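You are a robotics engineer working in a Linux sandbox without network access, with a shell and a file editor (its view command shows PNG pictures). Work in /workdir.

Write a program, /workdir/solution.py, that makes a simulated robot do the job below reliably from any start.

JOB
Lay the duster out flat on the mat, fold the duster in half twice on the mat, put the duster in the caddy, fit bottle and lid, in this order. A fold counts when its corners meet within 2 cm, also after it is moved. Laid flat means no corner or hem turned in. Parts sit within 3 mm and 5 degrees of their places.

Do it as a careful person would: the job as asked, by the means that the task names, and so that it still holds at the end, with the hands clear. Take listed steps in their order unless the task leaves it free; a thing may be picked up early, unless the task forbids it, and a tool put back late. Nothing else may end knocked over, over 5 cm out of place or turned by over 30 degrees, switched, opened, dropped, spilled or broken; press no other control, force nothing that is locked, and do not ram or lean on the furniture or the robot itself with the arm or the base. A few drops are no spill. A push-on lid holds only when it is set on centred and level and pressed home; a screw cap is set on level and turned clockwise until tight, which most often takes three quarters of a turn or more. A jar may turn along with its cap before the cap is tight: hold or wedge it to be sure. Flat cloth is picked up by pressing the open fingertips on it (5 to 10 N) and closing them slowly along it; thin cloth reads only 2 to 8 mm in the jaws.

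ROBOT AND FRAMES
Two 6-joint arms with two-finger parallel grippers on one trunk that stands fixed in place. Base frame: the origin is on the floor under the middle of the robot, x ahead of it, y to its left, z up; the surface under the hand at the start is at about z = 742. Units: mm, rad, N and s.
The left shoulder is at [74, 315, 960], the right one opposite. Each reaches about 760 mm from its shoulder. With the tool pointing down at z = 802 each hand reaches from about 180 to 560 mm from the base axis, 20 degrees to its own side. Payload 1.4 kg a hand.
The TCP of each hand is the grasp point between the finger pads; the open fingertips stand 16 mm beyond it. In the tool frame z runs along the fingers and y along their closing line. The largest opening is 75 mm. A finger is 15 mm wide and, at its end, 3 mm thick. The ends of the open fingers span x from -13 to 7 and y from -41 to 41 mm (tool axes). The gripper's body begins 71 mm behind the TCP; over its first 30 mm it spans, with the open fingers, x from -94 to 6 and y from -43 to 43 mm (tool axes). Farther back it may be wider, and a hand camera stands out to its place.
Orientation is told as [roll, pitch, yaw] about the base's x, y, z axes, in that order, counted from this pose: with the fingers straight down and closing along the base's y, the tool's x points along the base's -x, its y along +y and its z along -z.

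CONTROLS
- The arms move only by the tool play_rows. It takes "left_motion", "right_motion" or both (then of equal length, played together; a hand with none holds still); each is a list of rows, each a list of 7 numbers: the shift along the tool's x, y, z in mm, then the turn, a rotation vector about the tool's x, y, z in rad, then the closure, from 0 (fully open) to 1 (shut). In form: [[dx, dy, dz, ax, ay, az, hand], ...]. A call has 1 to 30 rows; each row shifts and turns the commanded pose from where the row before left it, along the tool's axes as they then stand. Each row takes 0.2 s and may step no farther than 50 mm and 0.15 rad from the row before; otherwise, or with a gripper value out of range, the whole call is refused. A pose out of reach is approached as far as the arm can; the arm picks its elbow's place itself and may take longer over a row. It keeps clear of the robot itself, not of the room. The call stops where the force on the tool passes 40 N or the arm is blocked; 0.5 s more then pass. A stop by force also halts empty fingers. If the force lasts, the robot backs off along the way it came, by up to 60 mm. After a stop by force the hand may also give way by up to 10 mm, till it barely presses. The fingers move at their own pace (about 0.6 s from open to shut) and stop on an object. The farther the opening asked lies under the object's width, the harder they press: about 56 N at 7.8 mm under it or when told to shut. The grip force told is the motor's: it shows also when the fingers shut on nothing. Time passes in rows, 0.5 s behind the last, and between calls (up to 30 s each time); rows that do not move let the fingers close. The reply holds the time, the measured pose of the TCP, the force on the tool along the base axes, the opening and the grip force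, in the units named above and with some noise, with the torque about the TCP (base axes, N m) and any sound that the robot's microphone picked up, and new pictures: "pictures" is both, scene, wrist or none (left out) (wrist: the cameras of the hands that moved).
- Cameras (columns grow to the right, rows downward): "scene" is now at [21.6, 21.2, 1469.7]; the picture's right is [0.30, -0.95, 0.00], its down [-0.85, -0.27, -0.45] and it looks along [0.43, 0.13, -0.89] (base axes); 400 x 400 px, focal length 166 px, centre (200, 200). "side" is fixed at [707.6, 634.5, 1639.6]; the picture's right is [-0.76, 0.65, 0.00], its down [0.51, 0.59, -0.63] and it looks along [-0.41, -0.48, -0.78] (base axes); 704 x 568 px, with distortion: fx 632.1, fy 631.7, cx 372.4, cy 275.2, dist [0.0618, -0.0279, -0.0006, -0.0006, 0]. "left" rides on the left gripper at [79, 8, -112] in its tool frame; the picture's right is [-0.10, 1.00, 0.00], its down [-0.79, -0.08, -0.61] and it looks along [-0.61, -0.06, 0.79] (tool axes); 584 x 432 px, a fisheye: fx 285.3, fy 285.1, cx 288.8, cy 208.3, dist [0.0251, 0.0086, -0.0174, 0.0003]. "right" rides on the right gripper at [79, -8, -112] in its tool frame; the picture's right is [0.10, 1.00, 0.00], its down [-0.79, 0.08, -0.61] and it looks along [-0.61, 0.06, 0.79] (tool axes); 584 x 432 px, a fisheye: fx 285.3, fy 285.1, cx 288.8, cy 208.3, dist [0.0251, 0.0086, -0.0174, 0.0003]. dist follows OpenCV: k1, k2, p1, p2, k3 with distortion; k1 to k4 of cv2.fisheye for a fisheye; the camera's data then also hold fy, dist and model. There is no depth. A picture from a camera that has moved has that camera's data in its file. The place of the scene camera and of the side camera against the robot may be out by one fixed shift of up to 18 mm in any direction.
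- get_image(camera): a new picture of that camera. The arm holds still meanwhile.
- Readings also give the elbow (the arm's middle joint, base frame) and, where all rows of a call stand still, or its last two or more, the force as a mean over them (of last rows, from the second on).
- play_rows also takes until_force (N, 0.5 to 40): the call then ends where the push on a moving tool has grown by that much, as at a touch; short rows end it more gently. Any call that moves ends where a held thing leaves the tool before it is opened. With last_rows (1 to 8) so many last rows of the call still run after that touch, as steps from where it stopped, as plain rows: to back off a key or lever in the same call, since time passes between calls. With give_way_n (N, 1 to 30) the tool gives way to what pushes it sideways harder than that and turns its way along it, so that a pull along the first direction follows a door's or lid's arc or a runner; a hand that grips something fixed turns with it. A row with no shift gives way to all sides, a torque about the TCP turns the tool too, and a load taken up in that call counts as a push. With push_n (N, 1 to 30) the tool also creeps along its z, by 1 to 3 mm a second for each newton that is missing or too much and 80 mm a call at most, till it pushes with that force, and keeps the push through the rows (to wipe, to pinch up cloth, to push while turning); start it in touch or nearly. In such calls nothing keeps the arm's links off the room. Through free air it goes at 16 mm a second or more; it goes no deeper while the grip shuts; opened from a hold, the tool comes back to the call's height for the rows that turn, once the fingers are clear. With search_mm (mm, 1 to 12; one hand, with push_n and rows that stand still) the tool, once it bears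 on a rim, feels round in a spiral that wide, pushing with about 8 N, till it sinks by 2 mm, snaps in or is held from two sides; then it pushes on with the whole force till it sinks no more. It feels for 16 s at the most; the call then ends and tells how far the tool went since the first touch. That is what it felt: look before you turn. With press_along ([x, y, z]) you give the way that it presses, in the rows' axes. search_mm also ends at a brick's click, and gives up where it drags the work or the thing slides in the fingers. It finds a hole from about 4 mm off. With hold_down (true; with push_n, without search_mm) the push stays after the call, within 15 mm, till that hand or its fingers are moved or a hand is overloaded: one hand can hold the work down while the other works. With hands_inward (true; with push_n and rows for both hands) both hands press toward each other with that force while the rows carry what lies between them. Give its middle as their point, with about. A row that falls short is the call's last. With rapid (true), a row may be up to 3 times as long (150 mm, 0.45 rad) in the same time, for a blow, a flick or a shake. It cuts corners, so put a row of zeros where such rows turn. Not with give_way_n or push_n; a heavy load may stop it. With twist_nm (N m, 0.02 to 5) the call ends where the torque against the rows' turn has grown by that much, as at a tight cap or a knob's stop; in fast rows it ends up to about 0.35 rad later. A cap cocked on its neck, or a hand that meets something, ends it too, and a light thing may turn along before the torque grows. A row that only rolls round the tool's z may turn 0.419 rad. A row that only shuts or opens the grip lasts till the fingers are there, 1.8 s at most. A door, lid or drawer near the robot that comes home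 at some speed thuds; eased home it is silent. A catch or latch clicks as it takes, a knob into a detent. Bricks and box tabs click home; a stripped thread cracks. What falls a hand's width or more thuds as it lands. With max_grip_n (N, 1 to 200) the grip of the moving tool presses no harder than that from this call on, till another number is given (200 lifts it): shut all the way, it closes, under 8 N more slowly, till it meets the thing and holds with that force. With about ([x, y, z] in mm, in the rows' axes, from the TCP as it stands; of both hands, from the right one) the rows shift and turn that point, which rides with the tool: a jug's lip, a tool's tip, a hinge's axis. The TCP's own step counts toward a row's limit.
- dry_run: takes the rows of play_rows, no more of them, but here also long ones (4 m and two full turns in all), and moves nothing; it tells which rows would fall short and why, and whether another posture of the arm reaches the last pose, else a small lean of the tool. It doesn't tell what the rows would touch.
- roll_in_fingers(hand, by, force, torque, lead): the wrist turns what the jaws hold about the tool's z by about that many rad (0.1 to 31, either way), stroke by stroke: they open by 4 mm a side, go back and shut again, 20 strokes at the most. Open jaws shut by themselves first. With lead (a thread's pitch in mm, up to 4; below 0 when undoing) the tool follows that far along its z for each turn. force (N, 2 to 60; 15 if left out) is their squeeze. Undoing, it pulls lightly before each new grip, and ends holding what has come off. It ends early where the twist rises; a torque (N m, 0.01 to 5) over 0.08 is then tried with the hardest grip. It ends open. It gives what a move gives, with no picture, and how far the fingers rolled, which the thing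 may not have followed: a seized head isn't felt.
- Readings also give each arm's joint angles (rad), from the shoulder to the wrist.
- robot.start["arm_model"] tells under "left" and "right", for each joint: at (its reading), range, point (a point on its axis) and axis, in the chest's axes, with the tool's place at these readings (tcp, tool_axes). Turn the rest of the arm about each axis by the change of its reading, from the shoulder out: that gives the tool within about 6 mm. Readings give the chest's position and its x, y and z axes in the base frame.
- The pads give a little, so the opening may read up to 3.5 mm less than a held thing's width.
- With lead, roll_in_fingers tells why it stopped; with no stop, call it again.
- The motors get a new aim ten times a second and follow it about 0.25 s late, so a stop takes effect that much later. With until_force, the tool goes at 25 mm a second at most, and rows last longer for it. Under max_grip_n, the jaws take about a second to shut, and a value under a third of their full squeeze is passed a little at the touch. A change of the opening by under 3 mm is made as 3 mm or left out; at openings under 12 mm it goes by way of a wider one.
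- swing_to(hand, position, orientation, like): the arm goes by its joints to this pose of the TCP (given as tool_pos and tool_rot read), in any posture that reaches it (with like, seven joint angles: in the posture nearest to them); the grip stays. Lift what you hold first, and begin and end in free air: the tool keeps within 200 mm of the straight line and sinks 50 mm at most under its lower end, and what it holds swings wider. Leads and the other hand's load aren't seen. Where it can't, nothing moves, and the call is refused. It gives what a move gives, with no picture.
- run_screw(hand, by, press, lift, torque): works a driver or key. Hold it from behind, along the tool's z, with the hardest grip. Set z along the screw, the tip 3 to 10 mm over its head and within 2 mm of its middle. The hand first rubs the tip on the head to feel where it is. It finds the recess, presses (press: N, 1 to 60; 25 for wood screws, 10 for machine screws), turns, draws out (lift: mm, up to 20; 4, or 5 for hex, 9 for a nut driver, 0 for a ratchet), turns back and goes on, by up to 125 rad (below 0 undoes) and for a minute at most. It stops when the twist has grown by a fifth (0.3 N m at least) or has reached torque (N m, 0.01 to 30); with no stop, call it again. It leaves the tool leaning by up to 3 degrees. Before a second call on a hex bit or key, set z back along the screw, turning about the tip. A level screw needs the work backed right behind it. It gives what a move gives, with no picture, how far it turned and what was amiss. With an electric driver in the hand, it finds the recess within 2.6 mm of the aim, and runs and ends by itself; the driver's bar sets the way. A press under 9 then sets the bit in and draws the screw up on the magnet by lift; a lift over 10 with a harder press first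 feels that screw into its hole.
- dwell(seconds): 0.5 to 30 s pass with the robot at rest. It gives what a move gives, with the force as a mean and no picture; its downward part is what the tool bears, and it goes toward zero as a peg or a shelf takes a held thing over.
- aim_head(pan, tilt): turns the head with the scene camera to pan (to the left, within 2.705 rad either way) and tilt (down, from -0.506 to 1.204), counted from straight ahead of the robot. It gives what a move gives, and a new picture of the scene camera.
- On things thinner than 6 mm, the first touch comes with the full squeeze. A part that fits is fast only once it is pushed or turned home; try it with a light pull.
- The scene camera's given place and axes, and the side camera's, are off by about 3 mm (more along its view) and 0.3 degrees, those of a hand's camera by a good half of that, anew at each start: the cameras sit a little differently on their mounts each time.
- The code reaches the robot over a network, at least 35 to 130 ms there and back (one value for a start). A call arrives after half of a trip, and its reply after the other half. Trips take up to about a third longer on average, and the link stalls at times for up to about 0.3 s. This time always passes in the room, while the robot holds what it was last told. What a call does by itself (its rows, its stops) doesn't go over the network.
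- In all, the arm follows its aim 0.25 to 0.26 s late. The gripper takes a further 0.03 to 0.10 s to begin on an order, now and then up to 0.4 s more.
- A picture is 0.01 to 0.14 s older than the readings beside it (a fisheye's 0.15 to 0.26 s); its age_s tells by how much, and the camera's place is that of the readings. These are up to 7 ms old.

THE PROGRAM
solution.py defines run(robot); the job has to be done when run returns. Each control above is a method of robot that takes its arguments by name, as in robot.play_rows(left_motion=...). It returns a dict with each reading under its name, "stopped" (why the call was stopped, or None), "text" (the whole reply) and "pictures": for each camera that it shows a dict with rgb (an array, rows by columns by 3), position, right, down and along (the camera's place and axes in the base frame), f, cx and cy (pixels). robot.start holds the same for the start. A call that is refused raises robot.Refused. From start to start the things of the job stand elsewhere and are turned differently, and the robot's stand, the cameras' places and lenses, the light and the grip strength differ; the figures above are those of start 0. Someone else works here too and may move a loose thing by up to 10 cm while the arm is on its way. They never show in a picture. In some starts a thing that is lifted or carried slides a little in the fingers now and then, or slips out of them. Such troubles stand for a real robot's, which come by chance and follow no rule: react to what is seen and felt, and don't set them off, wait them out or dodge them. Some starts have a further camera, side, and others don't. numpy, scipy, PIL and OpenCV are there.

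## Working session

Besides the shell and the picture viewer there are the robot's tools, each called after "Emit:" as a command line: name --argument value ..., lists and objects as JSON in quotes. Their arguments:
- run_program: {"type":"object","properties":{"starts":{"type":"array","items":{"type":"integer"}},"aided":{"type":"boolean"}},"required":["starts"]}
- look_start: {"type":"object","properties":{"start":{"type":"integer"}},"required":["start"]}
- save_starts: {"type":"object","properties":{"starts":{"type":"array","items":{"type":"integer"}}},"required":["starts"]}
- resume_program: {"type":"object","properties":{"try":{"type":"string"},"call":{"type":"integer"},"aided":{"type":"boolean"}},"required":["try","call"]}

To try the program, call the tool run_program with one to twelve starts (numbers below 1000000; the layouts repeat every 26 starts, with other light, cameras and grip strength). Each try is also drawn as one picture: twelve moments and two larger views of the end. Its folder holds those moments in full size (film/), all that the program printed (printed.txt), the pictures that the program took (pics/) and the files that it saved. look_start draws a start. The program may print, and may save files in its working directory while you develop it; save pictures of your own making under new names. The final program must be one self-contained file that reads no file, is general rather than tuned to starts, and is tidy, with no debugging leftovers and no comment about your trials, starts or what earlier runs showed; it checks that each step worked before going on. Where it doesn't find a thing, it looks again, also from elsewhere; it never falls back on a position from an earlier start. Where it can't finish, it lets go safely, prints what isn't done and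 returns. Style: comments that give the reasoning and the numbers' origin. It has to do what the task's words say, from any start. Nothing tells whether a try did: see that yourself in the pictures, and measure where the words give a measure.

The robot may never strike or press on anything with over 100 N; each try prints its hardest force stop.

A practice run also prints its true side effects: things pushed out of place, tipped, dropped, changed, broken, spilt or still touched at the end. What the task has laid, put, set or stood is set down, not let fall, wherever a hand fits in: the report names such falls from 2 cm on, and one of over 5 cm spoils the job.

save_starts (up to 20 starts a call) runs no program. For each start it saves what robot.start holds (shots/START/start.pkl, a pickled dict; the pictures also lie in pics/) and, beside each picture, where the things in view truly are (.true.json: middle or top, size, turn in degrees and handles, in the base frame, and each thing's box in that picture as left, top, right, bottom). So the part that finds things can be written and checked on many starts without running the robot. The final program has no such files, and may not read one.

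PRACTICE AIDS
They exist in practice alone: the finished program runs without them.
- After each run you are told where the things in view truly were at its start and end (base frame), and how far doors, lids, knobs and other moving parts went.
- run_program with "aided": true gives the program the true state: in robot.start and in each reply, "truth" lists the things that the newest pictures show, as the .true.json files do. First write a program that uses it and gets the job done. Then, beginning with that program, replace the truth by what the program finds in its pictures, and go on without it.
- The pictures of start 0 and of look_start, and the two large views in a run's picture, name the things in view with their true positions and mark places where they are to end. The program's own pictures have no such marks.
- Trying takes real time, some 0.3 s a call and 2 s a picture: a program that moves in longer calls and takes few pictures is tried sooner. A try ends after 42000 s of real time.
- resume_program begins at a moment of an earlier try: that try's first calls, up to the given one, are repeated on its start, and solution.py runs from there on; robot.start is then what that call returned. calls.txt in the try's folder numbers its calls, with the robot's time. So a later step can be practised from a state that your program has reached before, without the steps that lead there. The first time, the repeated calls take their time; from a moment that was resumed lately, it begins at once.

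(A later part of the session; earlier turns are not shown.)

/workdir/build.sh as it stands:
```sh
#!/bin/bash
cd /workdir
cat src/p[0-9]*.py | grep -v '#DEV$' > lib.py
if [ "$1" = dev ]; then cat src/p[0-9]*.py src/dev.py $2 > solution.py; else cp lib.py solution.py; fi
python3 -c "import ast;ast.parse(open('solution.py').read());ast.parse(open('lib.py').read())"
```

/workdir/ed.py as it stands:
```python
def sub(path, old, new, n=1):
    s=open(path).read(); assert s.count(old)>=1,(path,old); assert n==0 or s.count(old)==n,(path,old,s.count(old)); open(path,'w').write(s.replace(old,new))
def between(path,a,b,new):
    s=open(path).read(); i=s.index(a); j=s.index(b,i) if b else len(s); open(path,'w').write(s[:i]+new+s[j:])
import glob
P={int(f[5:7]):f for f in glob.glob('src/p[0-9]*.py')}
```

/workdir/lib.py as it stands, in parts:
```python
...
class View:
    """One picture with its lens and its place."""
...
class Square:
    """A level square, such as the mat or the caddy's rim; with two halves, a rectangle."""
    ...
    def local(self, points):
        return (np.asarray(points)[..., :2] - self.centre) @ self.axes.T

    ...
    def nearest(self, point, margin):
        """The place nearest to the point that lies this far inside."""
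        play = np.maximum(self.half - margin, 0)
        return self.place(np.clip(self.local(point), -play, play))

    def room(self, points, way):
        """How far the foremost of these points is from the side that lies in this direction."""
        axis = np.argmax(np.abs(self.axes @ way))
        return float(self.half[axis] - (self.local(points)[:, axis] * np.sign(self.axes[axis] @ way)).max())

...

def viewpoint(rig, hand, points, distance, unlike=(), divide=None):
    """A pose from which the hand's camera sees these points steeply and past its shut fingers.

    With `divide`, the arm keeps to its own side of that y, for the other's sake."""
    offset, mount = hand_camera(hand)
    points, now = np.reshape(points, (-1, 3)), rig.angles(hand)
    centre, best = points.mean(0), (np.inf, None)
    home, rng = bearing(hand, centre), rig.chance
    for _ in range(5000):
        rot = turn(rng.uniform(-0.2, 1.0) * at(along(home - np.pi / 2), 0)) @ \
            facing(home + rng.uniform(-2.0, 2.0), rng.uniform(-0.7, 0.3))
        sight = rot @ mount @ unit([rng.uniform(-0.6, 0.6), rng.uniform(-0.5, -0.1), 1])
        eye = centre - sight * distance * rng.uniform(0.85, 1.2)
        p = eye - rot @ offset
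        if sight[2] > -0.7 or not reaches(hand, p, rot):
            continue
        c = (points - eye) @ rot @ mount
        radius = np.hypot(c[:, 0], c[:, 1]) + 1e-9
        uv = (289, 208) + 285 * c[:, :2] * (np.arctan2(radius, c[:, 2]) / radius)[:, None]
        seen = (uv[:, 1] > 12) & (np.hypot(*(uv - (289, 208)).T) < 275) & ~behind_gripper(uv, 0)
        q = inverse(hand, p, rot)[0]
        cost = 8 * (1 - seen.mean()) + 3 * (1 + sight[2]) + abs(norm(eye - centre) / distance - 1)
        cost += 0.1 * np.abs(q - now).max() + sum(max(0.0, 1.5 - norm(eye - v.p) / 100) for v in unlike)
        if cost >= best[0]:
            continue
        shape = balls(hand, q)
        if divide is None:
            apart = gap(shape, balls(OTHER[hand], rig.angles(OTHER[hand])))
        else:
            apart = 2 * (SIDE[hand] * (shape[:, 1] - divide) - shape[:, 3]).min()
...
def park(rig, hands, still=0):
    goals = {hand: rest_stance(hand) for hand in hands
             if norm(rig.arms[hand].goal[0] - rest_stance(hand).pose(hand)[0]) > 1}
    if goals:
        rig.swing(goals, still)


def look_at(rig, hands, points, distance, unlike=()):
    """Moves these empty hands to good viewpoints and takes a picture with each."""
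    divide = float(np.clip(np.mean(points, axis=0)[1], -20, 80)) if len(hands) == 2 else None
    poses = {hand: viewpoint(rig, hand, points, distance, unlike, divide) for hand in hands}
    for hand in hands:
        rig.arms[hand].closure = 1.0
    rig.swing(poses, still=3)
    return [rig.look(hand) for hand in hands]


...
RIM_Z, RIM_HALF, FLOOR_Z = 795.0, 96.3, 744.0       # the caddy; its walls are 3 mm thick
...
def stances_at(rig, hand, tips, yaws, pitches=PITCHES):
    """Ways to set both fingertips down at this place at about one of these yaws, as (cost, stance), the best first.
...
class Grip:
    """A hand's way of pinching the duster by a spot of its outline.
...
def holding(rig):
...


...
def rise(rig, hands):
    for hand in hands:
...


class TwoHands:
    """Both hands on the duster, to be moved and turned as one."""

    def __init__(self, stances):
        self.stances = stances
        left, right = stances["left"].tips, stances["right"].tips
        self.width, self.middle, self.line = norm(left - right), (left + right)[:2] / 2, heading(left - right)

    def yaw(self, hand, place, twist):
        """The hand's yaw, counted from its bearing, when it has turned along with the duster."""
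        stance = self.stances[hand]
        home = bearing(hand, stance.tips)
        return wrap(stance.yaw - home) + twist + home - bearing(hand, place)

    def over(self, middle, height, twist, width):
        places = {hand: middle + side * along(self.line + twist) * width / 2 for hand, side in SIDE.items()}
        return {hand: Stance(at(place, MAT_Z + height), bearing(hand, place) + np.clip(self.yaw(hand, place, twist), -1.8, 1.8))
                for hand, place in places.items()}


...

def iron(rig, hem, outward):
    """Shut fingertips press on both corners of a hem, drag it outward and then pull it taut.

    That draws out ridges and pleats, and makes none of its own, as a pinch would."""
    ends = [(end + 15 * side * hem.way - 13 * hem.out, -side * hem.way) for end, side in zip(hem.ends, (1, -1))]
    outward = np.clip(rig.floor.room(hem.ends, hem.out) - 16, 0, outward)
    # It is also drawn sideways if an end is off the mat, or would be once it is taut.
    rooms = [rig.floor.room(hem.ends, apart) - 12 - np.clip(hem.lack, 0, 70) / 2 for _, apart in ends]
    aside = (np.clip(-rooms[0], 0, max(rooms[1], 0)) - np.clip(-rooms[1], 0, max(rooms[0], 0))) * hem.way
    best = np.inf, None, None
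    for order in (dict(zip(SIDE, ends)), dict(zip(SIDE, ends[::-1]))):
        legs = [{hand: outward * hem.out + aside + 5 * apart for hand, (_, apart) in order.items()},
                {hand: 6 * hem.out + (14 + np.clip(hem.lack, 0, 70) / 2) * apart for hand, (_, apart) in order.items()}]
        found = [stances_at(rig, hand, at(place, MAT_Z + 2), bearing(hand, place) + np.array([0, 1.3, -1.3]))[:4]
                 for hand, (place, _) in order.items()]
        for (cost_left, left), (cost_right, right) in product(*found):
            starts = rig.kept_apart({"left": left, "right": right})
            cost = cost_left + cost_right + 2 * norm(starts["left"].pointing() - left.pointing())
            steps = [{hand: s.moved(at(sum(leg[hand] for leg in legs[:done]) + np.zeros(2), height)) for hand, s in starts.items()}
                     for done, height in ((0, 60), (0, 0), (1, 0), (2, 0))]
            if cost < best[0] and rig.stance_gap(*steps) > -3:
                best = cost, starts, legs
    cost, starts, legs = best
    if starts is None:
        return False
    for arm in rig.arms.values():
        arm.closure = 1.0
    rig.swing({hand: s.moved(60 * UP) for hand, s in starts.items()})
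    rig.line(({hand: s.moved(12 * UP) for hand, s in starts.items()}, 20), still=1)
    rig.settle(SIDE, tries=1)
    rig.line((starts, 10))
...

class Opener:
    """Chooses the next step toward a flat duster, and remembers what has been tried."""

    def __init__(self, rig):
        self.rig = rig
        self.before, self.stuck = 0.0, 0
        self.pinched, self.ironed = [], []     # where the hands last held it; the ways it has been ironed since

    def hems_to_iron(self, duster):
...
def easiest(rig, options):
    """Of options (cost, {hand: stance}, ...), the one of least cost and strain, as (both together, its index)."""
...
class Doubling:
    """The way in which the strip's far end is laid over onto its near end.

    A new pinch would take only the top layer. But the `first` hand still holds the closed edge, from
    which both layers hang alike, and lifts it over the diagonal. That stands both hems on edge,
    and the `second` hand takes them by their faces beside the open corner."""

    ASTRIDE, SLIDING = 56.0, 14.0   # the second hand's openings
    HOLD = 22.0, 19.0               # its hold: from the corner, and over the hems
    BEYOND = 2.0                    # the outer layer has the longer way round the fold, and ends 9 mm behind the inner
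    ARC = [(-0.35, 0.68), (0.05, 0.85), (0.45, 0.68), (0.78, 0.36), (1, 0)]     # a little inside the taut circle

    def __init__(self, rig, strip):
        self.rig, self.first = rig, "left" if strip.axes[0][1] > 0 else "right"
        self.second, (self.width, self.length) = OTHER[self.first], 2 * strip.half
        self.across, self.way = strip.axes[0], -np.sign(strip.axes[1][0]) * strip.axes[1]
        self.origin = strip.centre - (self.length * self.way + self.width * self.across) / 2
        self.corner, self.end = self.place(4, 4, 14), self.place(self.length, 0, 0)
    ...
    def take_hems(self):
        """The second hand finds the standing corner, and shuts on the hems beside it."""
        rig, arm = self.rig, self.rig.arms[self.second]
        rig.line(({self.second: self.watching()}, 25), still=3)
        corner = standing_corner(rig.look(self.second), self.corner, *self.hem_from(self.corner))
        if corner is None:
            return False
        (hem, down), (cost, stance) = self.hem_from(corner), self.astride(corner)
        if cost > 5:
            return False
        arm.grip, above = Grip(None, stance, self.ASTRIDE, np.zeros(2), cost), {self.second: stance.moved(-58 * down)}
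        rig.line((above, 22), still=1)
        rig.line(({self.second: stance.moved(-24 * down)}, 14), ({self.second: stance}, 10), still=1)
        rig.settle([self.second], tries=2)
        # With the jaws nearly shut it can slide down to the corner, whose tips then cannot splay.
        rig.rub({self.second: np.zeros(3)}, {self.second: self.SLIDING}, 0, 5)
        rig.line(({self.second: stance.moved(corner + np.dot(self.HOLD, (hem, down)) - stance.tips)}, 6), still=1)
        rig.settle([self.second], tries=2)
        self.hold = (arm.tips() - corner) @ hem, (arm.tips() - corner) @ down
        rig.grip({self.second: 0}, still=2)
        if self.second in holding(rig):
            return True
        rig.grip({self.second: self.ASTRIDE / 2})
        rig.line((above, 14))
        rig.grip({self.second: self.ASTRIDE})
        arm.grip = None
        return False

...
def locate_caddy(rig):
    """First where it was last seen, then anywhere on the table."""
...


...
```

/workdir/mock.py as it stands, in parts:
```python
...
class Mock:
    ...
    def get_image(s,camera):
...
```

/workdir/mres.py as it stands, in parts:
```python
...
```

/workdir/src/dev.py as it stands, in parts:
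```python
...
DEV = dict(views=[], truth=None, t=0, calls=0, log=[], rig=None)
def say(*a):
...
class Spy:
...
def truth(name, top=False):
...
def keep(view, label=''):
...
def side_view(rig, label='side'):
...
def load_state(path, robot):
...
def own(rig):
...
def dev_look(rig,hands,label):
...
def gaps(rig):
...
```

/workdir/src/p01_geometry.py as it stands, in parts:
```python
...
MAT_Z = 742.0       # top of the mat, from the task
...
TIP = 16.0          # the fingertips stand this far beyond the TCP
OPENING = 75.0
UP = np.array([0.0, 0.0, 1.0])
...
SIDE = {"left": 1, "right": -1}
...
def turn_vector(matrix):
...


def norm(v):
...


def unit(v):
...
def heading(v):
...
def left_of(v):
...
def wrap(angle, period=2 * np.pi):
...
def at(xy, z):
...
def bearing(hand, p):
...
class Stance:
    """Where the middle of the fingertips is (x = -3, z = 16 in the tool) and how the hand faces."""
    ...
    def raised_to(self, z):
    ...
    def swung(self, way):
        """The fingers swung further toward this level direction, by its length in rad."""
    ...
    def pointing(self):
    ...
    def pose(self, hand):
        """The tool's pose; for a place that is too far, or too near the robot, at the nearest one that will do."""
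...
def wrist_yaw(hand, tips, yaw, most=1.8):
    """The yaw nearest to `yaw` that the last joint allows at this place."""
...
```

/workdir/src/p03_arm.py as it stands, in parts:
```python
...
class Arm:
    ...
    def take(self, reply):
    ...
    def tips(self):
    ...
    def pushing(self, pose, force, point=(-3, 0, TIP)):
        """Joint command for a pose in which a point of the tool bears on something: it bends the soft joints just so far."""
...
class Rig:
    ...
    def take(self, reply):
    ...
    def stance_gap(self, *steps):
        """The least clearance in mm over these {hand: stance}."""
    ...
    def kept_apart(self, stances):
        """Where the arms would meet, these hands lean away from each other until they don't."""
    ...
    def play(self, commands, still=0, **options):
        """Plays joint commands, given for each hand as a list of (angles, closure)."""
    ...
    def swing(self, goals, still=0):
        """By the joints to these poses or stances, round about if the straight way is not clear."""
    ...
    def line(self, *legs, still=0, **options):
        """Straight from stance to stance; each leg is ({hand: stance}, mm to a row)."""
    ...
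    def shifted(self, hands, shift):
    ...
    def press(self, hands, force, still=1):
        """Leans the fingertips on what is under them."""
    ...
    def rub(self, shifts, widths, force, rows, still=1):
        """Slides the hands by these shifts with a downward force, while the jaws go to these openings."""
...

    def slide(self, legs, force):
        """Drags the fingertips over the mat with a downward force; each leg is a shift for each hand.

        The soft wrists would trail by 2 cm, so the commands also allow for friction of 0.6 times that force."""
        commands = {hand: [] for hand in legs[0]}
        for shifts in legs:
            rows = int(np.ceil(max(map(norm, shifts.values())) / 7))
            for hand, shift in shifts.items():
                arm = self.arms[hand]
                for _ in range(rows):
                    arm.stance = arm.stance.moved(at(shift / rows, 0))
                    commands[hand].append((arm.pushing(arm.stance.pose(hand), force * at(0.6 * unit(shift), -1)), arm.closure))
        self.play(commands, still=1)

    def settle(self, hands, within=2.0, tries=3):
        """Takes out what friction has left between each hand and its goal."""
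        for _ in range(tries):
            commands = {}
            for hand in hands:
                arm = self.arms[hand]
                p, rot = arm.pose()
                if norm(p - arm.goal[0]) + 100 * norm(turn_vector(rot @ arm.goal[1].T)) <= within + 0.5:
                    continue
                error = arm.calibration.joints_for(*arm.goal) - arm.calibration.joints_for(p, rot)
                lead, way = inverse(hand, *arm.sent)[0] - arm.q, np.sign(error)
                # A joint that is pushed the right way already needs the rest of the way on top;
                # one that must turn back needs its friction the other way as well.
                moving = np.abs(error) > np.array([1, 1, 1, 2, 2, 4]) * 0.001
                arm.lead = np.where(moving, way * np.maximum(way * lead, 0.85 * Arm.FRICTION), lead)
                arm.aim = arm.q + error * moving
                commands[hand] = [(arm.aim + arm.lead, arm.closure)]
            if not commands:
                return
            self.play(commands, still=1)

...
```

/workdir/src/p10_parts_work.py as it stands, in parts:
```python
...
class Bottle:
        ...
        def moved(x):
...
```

```bash
cd /workdir && cat > /tmp/e.py <<'EOF'
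import sys; sys.path.insert(0,'/workdir')
from ed import *
between(P[3], "    def slide(self, legs, force):", "    def settle(", '''    def slide(self, legs, force, friction, exact=False):
        """Drags the fingertips along with a downward force; each leg is a shift for each hand.

        The soft wrists would trail by 2 cm, so the commands also allow for this share of the force as friction.
        With `exact`, the readings tell how far they have got, and they go on until they are there."""
        arms = {hand: self.arms[hand] for hand in legs[0]}
        ends = {hand: arm.tips()[:2] + sum(leg[hand] for leg in legs) for hand, arm in arms.items()}
        ways = [{hand: unit(shift) for hand, shift in leg.items()} for leg in legs]
        for _ in range(4 if exact else 1):
            commands = {hand: [] for hand in arms}
            for shifts, way in zip(legs, ways):
                rows = max(int(np.ceil(max(map(norm, shifts.values())) / 7)), 1)
                for hand, arm in arms.items():
                    for _ in range(rows):
                        arm.stance = arm.stance.moved(at(shifts[hand] / rows, 0))
                        commands[hand].append((arm.pushing(arm.stance.pose(hand), force * at(friction * way[hand], -1)), arm.closure))
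            self.play(commands, still=1)
            legs, ways = [{hand: ends[hand] - arm.tips()[:2] for hand, arm in arms.items()}], ways[-1:]
            say('slid', *[x for hand, arm in arms.items() for x in (hand, 'lacking', legs[0][hand], 'z', float(arm.tips()[2]), 'F', arm.force)]) #DEV
            if max(legs[0][hand] @ ways[0][hand] for hand in arms) < 2:
                break
        for arm in arms.values():   # else they would go on as the force lets up
            arm.stance = Stance(at(arm.tips(), arm.stance.tips[2]), arm.stance.yaw, arm.stance.pitch, arm.stance.roll)

''')
sub(P[7], '''class TwoHands:''', '''class Stroke:
    """A shut fingertip's way on the duster: it sweeps in low along `sweep`, presses at `start`, and drags by each of `legs`."""

    def __init__(self, start, legs, sweep=(0, 0)):
        self.start, self.legs, self.sweep = start, legs, np.array(sweep, float)

    def stages(self, stance):
        high = [stance.moved(at(-self.sweep, height)) for height in (60, 12)]
        return high + [stance.moved(at(shift, 0)) for shift in np.cumsum([(0, 0), *self.legs], axis=0)]


def plan_strokes(rig, hands, strokes):
    """Which of these hands makes which stroke, as {hand: (stance, stroke)}; None if they can't."""
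    best = np.inf, None
    for order in permutations(hands, len(strokes)):
        tasks = dict(zip(order, strokes))
        found = [stances_at(rig, hand, stroke.start, bearing(hand, stroke.start) + np.array([0, 1.3, -1.3]))[:4]
                 for hand, stroke in tasks.items()]
        for choice in product(*found):
            starts = rig.kept_apart({hand: stance for hand, (_, stance) in zip(order, choice)})
            cost = sum(cost + norm(starts[hand].pointing() - stance.pointing()) for hand, (cost, stance) in zip(order, choice))
            steps = [dict(zip(order, stage)) for stage in zip(*(tasks[hand].stages(starts[hand]) for hand in order))]
            if cost < best[0] and rig.stance_gap(*steps) > -3:
                best = cost, {hand: (starts[hand], tasks[hand]) for hand in order}
    return best[1]


def make_strokes(rig, plan, force, friction, exact=False):
    stages = [dict(zip(plan, stage)) for stage in zip(*(stroke.stages(stance) for stance, stroke in plan.values()))]
    for hand in plan:
        rig.arms[hand].closure = 1.0
    rig.swing(stages[0])
    rig.line((stages[1], 20), still=1)
    rig.settle(plan, tries=1)
    rig.line(({hand: stance.moved(5 * UP) for hand, stance in stages[2].items()}, 10), (stages[2], 10))
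    rig.press(plan, force)
    say('pressed', *[x for hand in plan for x in (hand, 'err', rig.arms[hand].tips() - plan[hand][1].start, 'F', rig.arms[hand].force)]) #DEV
    rig.slide([dict(zip(plan, shifts)) for shifts in zip(*(stroke.legs for _, stroke in plan.values()))], force, friction, exact)
    rise(rig, plan)


class TwoHands:''')
between(P[8], "def iron(rig, hem, outward):", "class Opener:", '''def iron(rig, hem, outward):
    """Shut fingertips press on both corners of a hem, drag it outward and then pull it taut.

    That draws out ridges and pleats, and makes none of its own, as a pinch would.
    Where a corner is out of reach, that hand takes a point of the hem further in."""
    outward, lack = np.clip(rig.floor.room(hem.ends, hem.out) - 16, 0, outward), np.clip(hem.lack, 0, 70)
    # It is also drawn sideways if an end is off the mat, or would be once it is taut.
    rooms = [rig.floor.room(hem.ends, apart) - 12 - lack / 2 for apart in (-hem.way, hem.way)]
    aside = (np.clip(-rooms[0], 0, max(rooms[1], 0)) - np.clip(-rooms[1], 0, max(rooms[0], 0))) * hem.way
    for insets in sorted(product((11, 55, 100), repeat=2), key=sum)[:6]:
        strokes = [Stroke(at(end - inset * apart - 11 * hem.out, MAT_Z + 2),
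                          [outward * hem.out + aside + 5 * apart, 6 * hem.out + (14 + lack / 2) * apart], 12 * (hem.out + apart))
                   for end, apart, inset in zip(hem.ends, (-hem.way, hem.way), insets)]
        plan = plan_strokes(rig, SIDE, strokes)
        if plan:
            say('IRON', *hem.ends, 'lack', hem.lack, 'bulge', hem.bulge, 'slack', float(hem.slack), 'outward', float(outward), 'aside', aside, 'insets', insets) #DEV
            make_strokes(rig, plan, 4, 0.6)
            return True
    say('IRON', *hem.ends, 'lack', hem.lack, 'cost inf') #DEV
    return False


''')
sub(P[4], '''def viewpoint(rig, hand, points, distance, unlike=(), divide=None):
    """A pose from which the hand's camera sees these points steeply and past its shut fingers.
''', '''def viewpoint(rig, hand, points, distance, unlike=(), divide=None, wish=-UP):
    """A pose from which the hand's camera sees these points past its shut fingers, looking about along `wish`.
''')
sub(P[4], "if sight[2] > -0.7 or not", "if sight @ wish < 0.7 or not")
sub(P[4], "3 * (1 + sight[2])", "3 * (1 - sight @ wish)")
sub(P[4], "def look_at(rig, hands, points, distance, unlike=()):", "def look_at(rig, hands, points, distance, unlike=(), wish=-UP):")
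sub(P[4], "distance, unlike, divide) for hand", "distance, unlike, divide, wish) for hand")
sub(P[9], "BEYOND = 2.0 ", "BEYOND = -8.0")
sub(P[9], '''        if self.second in holding(rig):
            return True''', '''        if self.second in holding(rig) and arm.width < 6:   # more than that is a wad
            return True''')
EOF
python3 /tmp/e.py; ./build.sh; grep -n "slide(" src/*.py; head -5 runs/046*/calls.txt; ls runs/047_start70/*.pkl; grep -E "^\[(14[0-9]|15[0-7]) " runs/047_start70/dev.txt | cut -c1-250; sed -n 1,60p src/p10_parts_work.py
```

```text
src/p03_arm.py:405:    def slide(self, legs, force, friction, exact=False):
src/p07_pinching.py:236:    rig.slide([dict(zip(plan, shifts)) for shifts in zip(*(stroke.legs for _, stroke in plan.values()))], force, friction, exact)
1 2.7 s play_rows
2 3.8 s aim_head
3 9.5 s play_rows
4 9.6 s get_image
5 9.8 s get_image
runs/047_start70/state_0_102.pkl
runs/047_start70/state_1_124.pkl
runs/047_start70/state_2_153.pkl
[140 289s] AT shut moving [2, 1] [[2, 15, 11], [14, 2, 9]] static [[279, 17, 4], [297, 2, 2]] A [[75, 74, 98]] B [[22, 20, 14]] w 2.10 2.40 F 
[142 294s] view 33 perform left 260 [ 0.1  0.5 -0.5  0.2  0.1  0.1] [[343, 68, 744], [457, 21, 855], [475, 20, 845], [354, 47, 746]] 0.31
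[143 294s] view 34 top_side   [[343, 68, 744], [457, 21, 855], [475, 20, 845], [354, 47, 746]] 0.31
[143 294s] AT top moving [2, 1] [[150, 6, 103], [167, 11, 113]] static [[273, 16, 4], [290, -1, 2]] A [[156, 133, 118]] B [[157, 30, 109]] w 2.20 2.40 F ([7.0, 1.0, -1.0], [10.0, -8.0, 1.0]) 1 [[289, 1, 2]]
[146 302s] view 35 near left 0 [0. 0. 0. 0. 0. 0.] [[343, 68, 747], [345, 55, 755], [364, 56, 761], [354, 47, 745]] 0.27
[146 302s]   tips left [341.2  37.6 759.8] w 2.40
[147 302s] view 36 laid_side   [[343, 68, 747], [345, 55, 755], [364, 56, 761], [354, 47, 745]] 0.27
[147 302s] AT laid moving [2, 1] [[266, 4, 19], [284, 11, 13]] static [[273, 16, 3], [290, -1, 5]] A [[276, 131, 18]] B [[273, 29, 18]] w 2.20 2.40 F ([-1.0, -3.0, 4.0], [0.0, 1.0, 5.0])
[152 317s] view 37 look_at left 281 [-1.3 -1.  -0.2 -0.1  0.1 -0. ] [[338, 69, 743], [336, 58, 747], [351, 58, 760], [353, 47, 745]] 0.27
[153 317s] view 38 look_at right 290 [ 0.1 -0.4  0.3  0.1  0.1  0. ] [[338, 69, 743], [336, 58, 747], [351, 58, 760], [353, 47, 745]] 0.27
[153 317s] AT after moving [2, 1] [[279, 6, 18], [294, 11, 5]] static [[274, 16, 3], [295, 0, 1]] A [[154, 81, 199]] B [[142, -4, 208]] w 0.00 0.00 F 
[153 317s] FOLD size [151.  149.4] at [370.5 -26.3] yaw -0.40 stray -3.69 2.07 spread 0.26 gaps [11.9 19.8 18.7 26.7 24.1 20.3] top 760.00 open 0.27
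[153 317s] STATE 2_153
[153 317s] VARIANT {'bite': 62}
[156 324s] view 39 look_at right 214 [-0.7 -1.  -0.  -0.1  0.1 -0.1] [[338, 69, 743], [336, 58, 747], [351, 58, 760], [353, 47, 745]] 0.27
[157 324s] view 40 before_side   [[338, 69, 743], [336, 58, 747], [351, 58, 760], [353, 47, 745]] 0.27
[157 324s] PK before (along,left,z) [[14, 22, 2], [11, 2, 4], [5, 16, 17]] at [-95.  403.1 748.8] max 26.70 open 0.27 top 760.00 tips [ 481.8 -256.1 1048.8] w 0.00


# ----------------------------------------------------------------------------
# Handling the bottle and the lid. A part's pose is that of the middle of its foot.
# ----------------------------------------------------------------------------

class Hold:
    """How a part sits in the jaws, from its pose and the tool's at one moment."""

    def __init__(self, tool, part):
        self.offset, self.axes = tool[1].T @ (part[0] - tool[0]), tool[1].T @ part[1]

    def part(self, tool):
        return tool[0] + tool[1] @ self.offset, tool[1] @ self.axes

    def tool(self, p, rot):
        return p - rot @ self.axes.T @ self.offset, rot @ self.axes.T


class Bottle:
    name = "bottle"
    grip_height, width, squeeze = 68.0, 32.0, 25.0     # by its body; gently, as it may be thin plastic
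    radius, step = 16.0, 0.15                          # round, so any turn will do
    rim, hover, tilt, shy, dip, press = WELL_Z, 35.0, 0.24, 4.0, 5.0, 6.0

    @staticmethod
    def find(view, mat):
        return find_bottle(view)

    @staticmethod
    def find_near(view, pose):
        return find_bottle(view)

    @staticmethod
    def boxes(p, rot):
        axis = rot[:, 2]
        return {"bottle": (Square(p + 52 * axis, heading(axis), (20 + 34 * norm(axis[:2]), 20)), p[2] + 18 + 88 * axis[2])}

    @staticmethod
    def seat(caddy):
        return at(well_of(caddy), FLOOR_Z), turn(caddy.yaw * UP)

    @staticmethod
    def leads(caddy):
        """The side of the foot that goes in first: toward the caddy, which leans the hand back."""
        return [-caddy.axes[0]]

    @staticmethod
    def in_hand(view, pose):
        """It may have slid in the jaws, or swung about the line that they close along."""
        (p, rot), side = pose, view.tool[1][:, 1]
        ahead, match = np.cross(side, UP), BottleMatch(view, view.cyan(), p + 40 * rot[:, 2])

        def moved(x):
            swing = turn(x[3] * side)
            return view.tool[0] + swing @ (p - view.tool[0]) + x[0] * ahead + x[1] * side + x[2] * UP, swing @ rot

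        x, value = climb(lambda x: match(moved(x)[0], moved(x)[1][:, 2]) - 0.002 * norm(x * (0, 0, 1, 60)),
                         np.zeros(4), (1.5, 1.5, 1.5, 0.02))
        say('in hand', x * (1, 1, 1, 57), value) #DEV
```

```bash
cd /workdir && cat > e21.py <<'EOF'
def resumed(robot, path, span):
    rig = load_state(path, robot); rig.take(robot.start); DEV['rig'] = rig; DEV['t'] = robot.start['t']; DEV['limit'] = DEV['t']+span
    DEV['side'] = not os.getcwd().startswith('/tmp/mock'); return rig
def fresh(rig, label='side'):
    """A picture that shows the duster, for its truth."""
    if not side_view(rig, label + '_side'): keep(View(rig.robot.get_image(camera='scene')['pictures']['scene']), label + '_scene')
def layers(rig, label, u, *more, picture=True):
    """u: toward the closed edge. Prints each corner as (away from the roll, away from the closed edge, z), from c1's first place."""
    if picture: fresh(rig, label)
    c = own(rig)
    if label == 'before':
        DEV['zero'] = c[DEV['stack'][0]].copy()
    c = c[DEV['stack']]; ax = np.array([-left_of(u), -u])
    d = c - c[0]
    say('LY', label, 'c1', at((c[0] - DEV['zero'])[:2] @ ax.T, c[0][2] - MAT_Z).round().astype(int).tolist(), 'rel', np.c_[d[:, :2] @ ax.T, c[:, 2] - MAT_Z].round().astype(int).tolist()[1:], 'max', gaps(rig).max(), 'open', truth('duster')['lies_open'], 'top', truth('duster')['top_z'], *more)
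def close_looks(rig, hand, corner, out, label):
    for wish, distance in ((-UP, 165), (unit(at(-out, -0.9)), 175)):
        pts = np.array([corner + at(d, 0) for d in ((0, 0), (25, 0), (-25, 0), (0, 25), (0, -25))]) - at(15 * out, 0)
        try: look_at(rig, [hand], pts, distance, wish=wish); say('CLOSE', label, len(DEV['views']) - 1)
        except Failed as f: say('no close look', f)
def nudge(rig, hands, place, shift, sweep, force=5, friction=0.3):
    plan = plan_strokes(rig, hands, [Stroke(place, [shift], sweep)])
    say('NUDGE', place, 'by', shift, plan and list(plan))
    if plan: make_strokes(rig, plan, force, friction, exact=True)
    return plan
def backstop(rig, packet, inward, rights, force=6):
    out = -packet.axes[1]; place = at(packet.place((0, inward - packet.half[1])), MAT_Z + 12)
    options = [(abs(lean - 0.6) + 0.2 * abs(off), *({'left': s, 'right': r} for r in rights))
               for lean in (0.45, 0.6, 0.75, 0.9) for off in (0, 0.5, -0.5, 1.0)
               for s in [Stance(place, packet.yaw + off).swung(lean * out)]]
    cost, index = easiest(rig, options); s = options[index][1]['left']
    say('backstop', float(cost), s.tips, s.yaw, s.pitch, s.roll)
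    rig.arms['left'].closure = 1.0
    rig.swing({'left': s.moved(60 * UP), 'right': rights[0].moved(at(10 * out, 70))})
    rig.line(({'left': s.moved(14 * UP)}, 20), still=1); rig.settle(['left'], tries=1); rig.line(({'left': s}, 10)); rig.press(['left'], force)
    say('  left', rig.arms['left'].tips() - s.tips, rig.arms['left'].force)
def scoop(rig, packet, roll=0.95, width=46, depth=26, force=3, stop=75, clear=14):
    hand, arm, out = 'right', rig.arms['right'], -packet.axes[1]
    edge, side = packet.place((0, -packet.half[1])), at(-np.cos(roll) * out, np.sin(roll))
    def stance(inward, w, up=0): return Stance(at(edge - inward * out, MAT_Z + 3 * np.sin(roll) + up) + w / 2 * side, packet.yaw, 0, roll)
    def lower(): p, rot = arm.pose(); t = p + rot @ (-3, -arm.width / 2, TIP); return np.r_[(t[:2] - edge) @ np.array([packet.axes[0], -out]).T, t[2] - MAT_Z], 'tilt', (turn_vector(rot @ arm.goal[1].T) * 57).round(1), 'F', arm.force, 'w', arm.width
    arm.closure = 1 - width / OPENING; arm.grip = Grip(None, stance(0, width), width, np.zeros(2), 0)
    backstop(rig, packet, stop, [stance(-clear, width), stance(depth, width), stance(depth, 8)])
    rig.line(({hand: stance(-clear, width, 12)}, 20), still=1); rig.settle([hand], tries=2); rig.line(({hand: stance(-clear, width)}, 6))
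    def go(points, push):
        rows = []
        for inward, w, closure in points:
            arm.stance = stance(inward, w); rows.append((arm.pushing(arm.stance.pose(hand), force * at(-push * out, -1), (-3, -w / 2, TIP)), closure))
        rig.play({hand: rows}, still=1)
    go([(-clear, width, arm.closure)] * 2, 0); say('down', *lower()); dev_look(rig, [hand], 'down')
    go([(x, width, arm.closure) for x in np.linspace(-clear, 8, 5)[1:]], 0.8); say('half', *lower()); dev_look(rig, [hand], 'half')
    go([(x, width, arm.closure) for x in np.linspace(8, depth, 5)[1:]], 0.8); say('in', *lower()); dev_look(rig, [hand, 'left'], 'in'); layers(rig, 'in', out)
    go([(depth, w, 1 - w / OPENING) for w in np.linspace(width, 16, 4)[1:]] + [(depth, 8, 1.0)] * 2, 0); say('shut', *lower())
    rise(rig, ['left'])
    rig.line((rig.shifted([hand], at(6 * out, 22)), 8), still=1)
    dev_look(rig, [hand, 'left'], 'held'); layers(rig, 'held', out, 'w', arm.width)
def plough(rig, packet, step=12, force=5, push=0.7, bite=72, stop=100):
    hand, arm, out = 'right', rig.arms['right'], -packet.axes[1]
    edge = packet.place((0, -packet.half[1])); inner = bite - 9
    def stance(w, up=0):
        roll = np.arcsin(step / max(w, 10 + 1.5 * step))
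        return Stance(at(edge - (inner - w / 2 * np.cos(roll)) * out, MAT_Z + w / 2 * np.sin(roll) + up), packet.yaw, 0, roll)
    def lower(): p, rot = arm.pose(); t = np.array([p + rot @ (-3, s * arm.width / 2, TIP) for s in (-1, 1)]); return np.c_[(t[:, :2] - edge) @ -out, t[:, 2] - MAT_Z].round(1).tolist(), 'F', arm.force, 'w', arm.width
    arm.closure = 1 - bite / OPENING; arm.grip = Grip(None, stance(bite), bite, np.zeros(2), 0)
    backstop(rig, packet, stop, [stance(bite), stance(8)])
    rig.line(({hand: stance(bite, 12)}, 20), still=1); rig.settle([hand], tries=2); rig.line(({hand: stance(bite)}, 6))
    def go(points, push):
        rows = []
        for i, (w, closure) in enumerate(points):
            arm.stance = stance(w); rows.append((arm.pushing(arm.stance.pose(hand), force * at(-push * out, -1), (-3, -w / 2, TIP)) + (0, 0, 0, 0, 0, 0.002 * (i % 2)), closure))
        rig.play({hand: rows}, still=1)
    go([(bite, arm.closure)] * 2, 0); say('down', *lower()); dev_look(rig, [hand], 'down')
    go([(w, 1 - w / OPENING) for w in np.linspace(bite, 42, 5)[1:]], push); say('half', *lower()); dev_look(rig, [hand], 'half')
    go([(w, 1 - w / OPENING) for w in np.linspace(42, 16, 4)[1:]] + [(8, 1.0)] * 2, push); say('shut', *lower()); dev_look(rig, [hand], 'in'); layers(rig, 'in', out)
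    rise(rig, ['left'])
    rig.line((rig.shifted([hand], at(20 * out, 16)), 8), still=1)
    dev_look(rig, [hand, 'left'], 'held'); layers(rig, 'held', out, 'w', arm.width)
def carry_in(rig, out, last, rolls):
    hand, caddy, way = 'right', rig.caddy, -rig.caddy.axes[1]
    stance, entry = rig.arms[hand].stance, caddy.centre - (RIM_HALF + 10) * way
    start, share = stance.tips[:2], np.linspace(0, 1, 13)[1:, None]
    pull = 0.25 * norm(entry - start)
    curve = (1 - share)**2 * (start + share * (2 * start + 3 * pull * out)) + share**2 * ((3 - 2 * share) * entry - 3 * (1 - share) * pull * way)
    tail, legs = start - 70 * out, []
    for place in [*curve, *np.linspace(entry, caddy.centre + last * way, 10)[1:]]:
        ahead = unit(place - tail)
        tail, past = place - 70 * ahead, (place - caddy.centre) @ way + RIM_HALF
        z = np.interp(past, (-130, -30, 35, last + 53, last + 80, last + RIM_HALF), (765, 818, 818, 798, 772, 757))
        roll = np.interp(past, (35, last + 80), rolls)
        legs.append(({hand: Stance(at(place, z), wrist_yaw(hand, place, stance.yaw + wrap(heading(ahead) - heading(out))), 0, roll)}, 12))
    rig.line(*legs[:12], still=1); layers(rig, 'entry', way)
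    rig.line(*legs[12:16], still=1); layers(rig, 'rim', way)
    rig.line(*legs[16:], still=1); layers(rig, 'inside', way, 'w', rig.arms[hand].width)
    rig.rub({hand: at(6 * way, 2)}, {hand: 24}, 0, 3)
    rig.line((rig.shifted([hand], at(6 * way, 14)), 8), (rig.shifted([hand], at(0 * way, 110)), 30)); rig.arms[hand].grip = None
    dev_look(rig, [hand], 'free'); layers(rig, 'free', way, 'corner', caddy.local(own(rig).mean(0)))
    return way
def fence(rig, force=5):
    hand, caddy, arm = 'right', rig.caddy, rig.arms['right']
    corner = unit(caddy.axes[1] - caddy.axes[0]); way = -caddy.axes[1]
    room = rig.room.pop('caddy')
    try:
        top = own(rig)[DEV['stack'][3]]; start = at(top[:2] - 22 * np.sqrt(2) * corner, FLOOR_Z + 11)
        start[:2] = caddy.nearest(start, 26); end = caddy.place(np.array([-1, 1]) * (RIM_HALF - 1.5 - 24))
        s = Stance(start, wrist_yaw(hand, start, heading(-corner))).swung(0.15 * corner)
        say('FENCE', caddy.local(start), caddy.local(end), caddy.local(own(rig)[DEV['stack']]).round().tolist())
        arm.closure = 1.0; rig.line(({hand: s.raised_to(850)}, 30), ({hand: s.moved(14 * UP)}, 20), still=1); rig.settle([hand], tries=1); rig.line(({hand: s}, 10)); rig.press([hand], force)
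        for half in (0.5, 1):
            rig.slide([{hand: (end - arm.tips()[:2]) * half}], force, 0.3, True); rig.press([hand], force); layers(rig, 'fence%.1f' % half, way, caddy.local(own(rig)[DEV['stack']]).round().tolist())
        rise(rig, [hand]); dev_look(rig, [hand], 'fenced'); layers(rig, 'fenced', way, caddy.local(own(rig)[DEV['stack']]).round().tolist())
    finally: rig.room['caddy'] = room
EOF
cat > x1.py <<'EOF'
def run(robot):
    robot = Spy(robot)
    try:
        rig = resumed(robot, '/workdir/runs/047_start70/state_2_153.pkl', 130)
        packet = Square((370.5, -26.3), -0.40, (75.5, 74.7)); out = -packet.axes[1]; DEV['stack'] = [0, 3, 1, 2]
        layers(rig, 'before', out)
        corner = unit(packet.axes[1] - packet.axes[0])
        close_looks(rig, 'left', at(packet.place(packet.half * (-1, 1)), 748), corner, 'packet')
        c = own(rig)[DEV['stack']]
        nudge(rig, ['left'], at(c[3][:2] - 20 * corner, MAT_Z + 10), -14 * packet.axes[0], 15 * corner)
        layers(rig, 'nudged', out)
        park(rig, ['left']); locate_caddy(rig)
        scoop(rig, packet)
        park(rig, ['left'])
        carry_in(rig, out, 45, (0.7, 0.3))
        fence(rig)
    except TimeUp: say('TIME UP')
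    except Failed as f: say('FAILED', f)
EOF
cat e21.py x1.py > e20.py; ./build.sh dev e20.py; python3 mres.py 18 /workdir/runs/047_start70/state_2_153.pkl 370 -26 -0.4 72
```

```text
[1 0s] LY before c1 [0, 0, 2] rel [[0, 0, 2], [0, 294, 2], [0, 294, 2]] max 294.00 open 0.23 top 806.00
[3 2s] CLOSE packet 1
[5 5s] CLOSE packet 2
[5 5s] NUDGE [359.3 121.7 752. ] by [-12.9   5.5] ['left']
[10 12s] pressed left err [ -9.3   6.1 -17.7] F [0. 0. 0.]
[11 13s] slid left lacking [7.6 1.5] z 745.83 F [0. 0. 0.]
[13 14s] LY nudged c1 [0, 0, 2] rel [[0, 0, 2], [0, 294, 2], [0, 294, 2]] max 294.00 open 0.23 top 806.00
[16 20s] backstop 1.19 [370.6 -26.  754. ] -0.40 0.00 -0.60
[21 28s]   left [ -6.9  20.8 -34.5] [0. 0. 0.]
[26 34s] down [-13.9 -29.1 -16.3] tilt [-3.2  3.7 -0.5] F [0. 0. 0.] w 46.00
[28 36s] half [ 3.7 10.8 -4.7] tilt [-1.1 -0.2 -0.6] F [0. 0. 0.] w 46.00
[30 38s] in [ 3.3 28.9 -4.9] tilt [-1.1 -0.1 -0.7] F [0. 0. 0.] w 46.00
[33 38s] LY in c1 [0, 0, 2] rel [[0, 0, 2], [0, 294, 2], [0, 294, 2]] max 294.00 open 0.23 top 806.00
[34 39s] shut [-10.4  12.6 -13.8] tilt [-2.4  3.  -0.4] F [0. 0. 0.] w 4.60
[39 42s] LY held c1 [0, 0, 2] rel [[0, 0, 2], [0, 294, 2], [0, 294, 2]] max 294.00 open 0.23 top 806.00 w 4.60
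[42 51s] LY entry c1 [0, 0, 2] rel [[0, 0, 2], [-114, 271, 2], [-114, 271, 2]] max 294.00 open 0.23 top 806.00
[44 54s] LY rim c1 [0, 0, 2] rel [[0, 0, 2], [-114, 271, 2], [-114, 271, 2]] max 294.00 open 0.23 top 806.00
[46 57s] LY inside c1 [0, 0, 2] rel [[0, 0, 2], [-114, 271, 2], [-114, 271, 2]] max 294.00 open 0.23 top 806.00 w 4.60
[50 60s] LY free c1 [0, 0, 2] rel [[0, 0, 2], [-114, 271, 2], [-114, 271, 2]] max 294.00 open 0.23 top 806.00 corner [-145.5  349.8]
[50 60s] FENCE [-66.2  70.3] [-70.8  70.8] [[-203.0, 214.0], [-203.0, 214.0], [-88.0, 485.0], [-88.0, 485.0]]
[55 68s] slid right lacking [-20. -12.] z 743.59 F [0. 0. 0.]
[57 69s] LY fence0.5 c1 [0, 0, 2] rel [[0, 0, 2], [-114, 271, 2], [-114, 271, 2]] max 294.00 open 0.23 top 806.00 [[-203.0, 214.0], [-203.0, 214.0], [-88.0, 485.0], [-88.0, 485.0]]
[58 71s] slid right lacking [-25.2 -18.2] z 744.06 F [0. 0. 0.]
[60 72s] LY fence1.0 c1 [0, 0, 2] rel [[0, 0, 2], [-114, 271, 2], [-114, 271, 2]] max 294.00 open 0.23 top 806.00 [[-203.0, 214.0], [-203.0, 214.0], [-88.0, 485.0], [-88.0, 485.0]]
[63 73s] LY fenced c1 [0, 0, 2] rel [[0, 0, 2], [-114, 271, 2], [-114, 271, 2]] max 294.00 open 0.23 top 806.00 [[-203.0, 214.0], [-203.0, 214.0], [-88.0, 485.0], [-88.0, 485.0]]
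```

Emit:
resume_program --try "047_start70" --call 153 --aided true

```text
start 70: the program ran to its end; ended at 400 s after 64 calls; force stops 0; side effects: none; picture: runs/048_start70/film.png
truly, at the start (base frame, mm): duster middle [535.0, -40.0, 763.0], its own corners [[529.0, -44.0, 743.0], [564.0, -137.0, 743.0], [505.0, -8.0, 769.0], [555.0, 39.0, 743.0]], 23% lying open; mat top [480.0, 0.0, 742.0], turned -90.0 degrees; caddy top [440.0, -345.0, 744.0], turned -90.0 degrees; polish bottle middle [536.0, 274.0, 792.0], turned -32.0 degrees; caddy lid middle [487.0, 455.0, 760.0], turned -69.0 degrees; caddy middle [464.0, -345.0, 767.0], turned -90.0 degrees
truly, at the end (base frame, mm): duster middle [377.0, 45.0, 747.0], its own corners [[342.0, 141.0, 743.0], [339.0, 133.0, 745.0], [366.0, 152.0, 745.0], [355.0, 107.0, 745.0]], 28% lying open; mat top [480.0, 0.0, 742.0], turned -90.0 degrees; caddy top [440.0, -347.0, 744.0], turned -90.0 degrees; polish bottle middle [536.0, 274.0, 792.0], turned -32.0 degrees; caddy lid middle [487.0, 455.0, 760.0], turned -69.0 degrees; caddy middle [464.0, -347.0, 767.0], turned -90.0 degrees
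```

```bash
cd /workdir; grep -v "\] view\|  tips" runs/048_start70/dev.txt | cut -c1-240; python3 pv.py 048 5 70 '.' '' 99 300
```

```text
[1 317s] LY before c1 [0, 0, 1] rel [[-22, -14, 3], [-2, -11, 5], [-16, -5, 18]] max 26.70 open 0.27 top 760.00
[3 320s] CLOSE packet 1
[5 325s] CLOSE packet 2
[5 325s] NUDGE [360.4 136.3 752. ] by [-12.9   5.5] ['left']
[10 332s] pressed left err [-8.7 -1.1 -1.7] F [ 1.6 -2.5  7.9]
[11 334s] slid left lacking [-10.2   3.7] z 750.27 F [ 6.7 -3.8  3.4]
[12 335s] slid left lacking [-2.2 -0.8] z 750.20 F [ 6.7 -2.6  3.9]
[14 336s] LY nudged c1 [24, 68, 1] rel [[-25, -26, 3], [1, -9, 3], [-13, 23, 3]] max 50.64 open 0.27 top 780.00
[17 342s] backstop 1.24 [370.6 -26.  754. ] -0.40 0.00 -0.60
[22 352s]   left [-1.6  2.6 -3.5] [-0.8 -1.4  6.7]
[25 356s] down [  1.  -13.7   7.2] tilt [ 0.5 -0.1 -0.1] F [ 1.2 -0.2  6.9] w 45.40
[27 358s] half [ 7.9 -4.5  7.2] tilt [ 0.6  1.4 -2.3] F [ -8.7 -16.9  17.9] w 45.50
[29 360s] in [ 8.1 14.  11.4] tilt [ 0.8  0.7 -1.6] F [-1.9 -1.9  3.5] w 45.60
[32 360s] LY in c1 [24, 68, 1] rel [[-25, -26, 3], [0, -9, 3], [-18, 19, 3]] max 46.32 open 0.28 top 764.00
[33 362s] shut [-5.4  7.9  7. ] tilt [-0.1  3.7 -1.5] F [0.1 1.4 4.9] w 0.00
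[38 365s] LY held c1 [24, 68, 1] rel [[-25, -26, 3], [0, -9, 3], [-18, 19, 3]] max 46.32 open 0.28 top 765.00 w 0.00
[41 374s] LY entry c1 [-4, 72, 1] rel [[-13, -34, 3], [3, -8, 3], [-24, 11, 3]] max 46.32 open 0.28 top 765.00
[43 377s] LY rim c1 [-4, 72, 1] rel [[-13, -34, 3], [3, -8, 3], [-24, 11, 3]] max 46.32 open 0.28 top 765.00
[45 380s] LY inside c1 [-4, 72, 1] rel [[-13, -34, 3], [3, -8, 3], [-24, 11, 3]] max 46.32 open 0.28 top 765.00 w 0.00
[49 383s] LY free c1 [-4, 72, 1] rel [[-13, -34, 3], [3, -8, 3], [-24, 11, 3]] max 46.32 open 0.28 top 765.00 corner [-89.8 477.6]
[49 383s] FENCE [-52.2  70.3] [-70.8  70.8] [[-98.0, 485.0], [-85.0, 451.0], [-101.0, 477.0], [-74.0, 496.0]]
[54 392s] slid right lacking [ 6.1 -4.8] z 750.01 F [ 6.2 -1.7 -2.8]
[56 393s] LY fence0.5 c1 [-4, 72, 1] rel [[-13, -34, 3], [3, -8, 3], [-24, 11, 3]] max 46.32 open 0.28 top 765.00 [[-98.0, 485.0], [-85.0, 451.0], [-101.0, 477.0], [-74.0, 496.0]]
[57 394s] slid right lacking [15.8  8.3] z 751.42 F [ 4.4 -0.1 -3.1]
[58 396s] slid right lacking [-5.3  3.9] z 754.68 F [-7.6 -0.3  2. ]
[59 397s] slid right lacking [ 6.8 -1.6] z 751.21 F [ 5.4 -1.7 -3. ]
[61 398s] LY fence1.0 c1 [-4, 72, 1] rel [[-13, -34, 3], [3, -8, 3], [-24, 11, 3]] max 46.32 open 0.28 top 765.00 [[-98.0, 485.0], [-85.0, 451.0], [-101.0, 477.0], [-74.0, 496.0]]
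[64 400s] LY fenced c1 [-4, 72, 1] rel [[-13, -34, 3], [3, -8, 3], [-24, 11, 3]] max 46.32 open 0.28 top 765.00 [[-98.0, 485.0], [-85.0, 451.0], [-101.0, 477.0], [-74.0, 496.0]]
```

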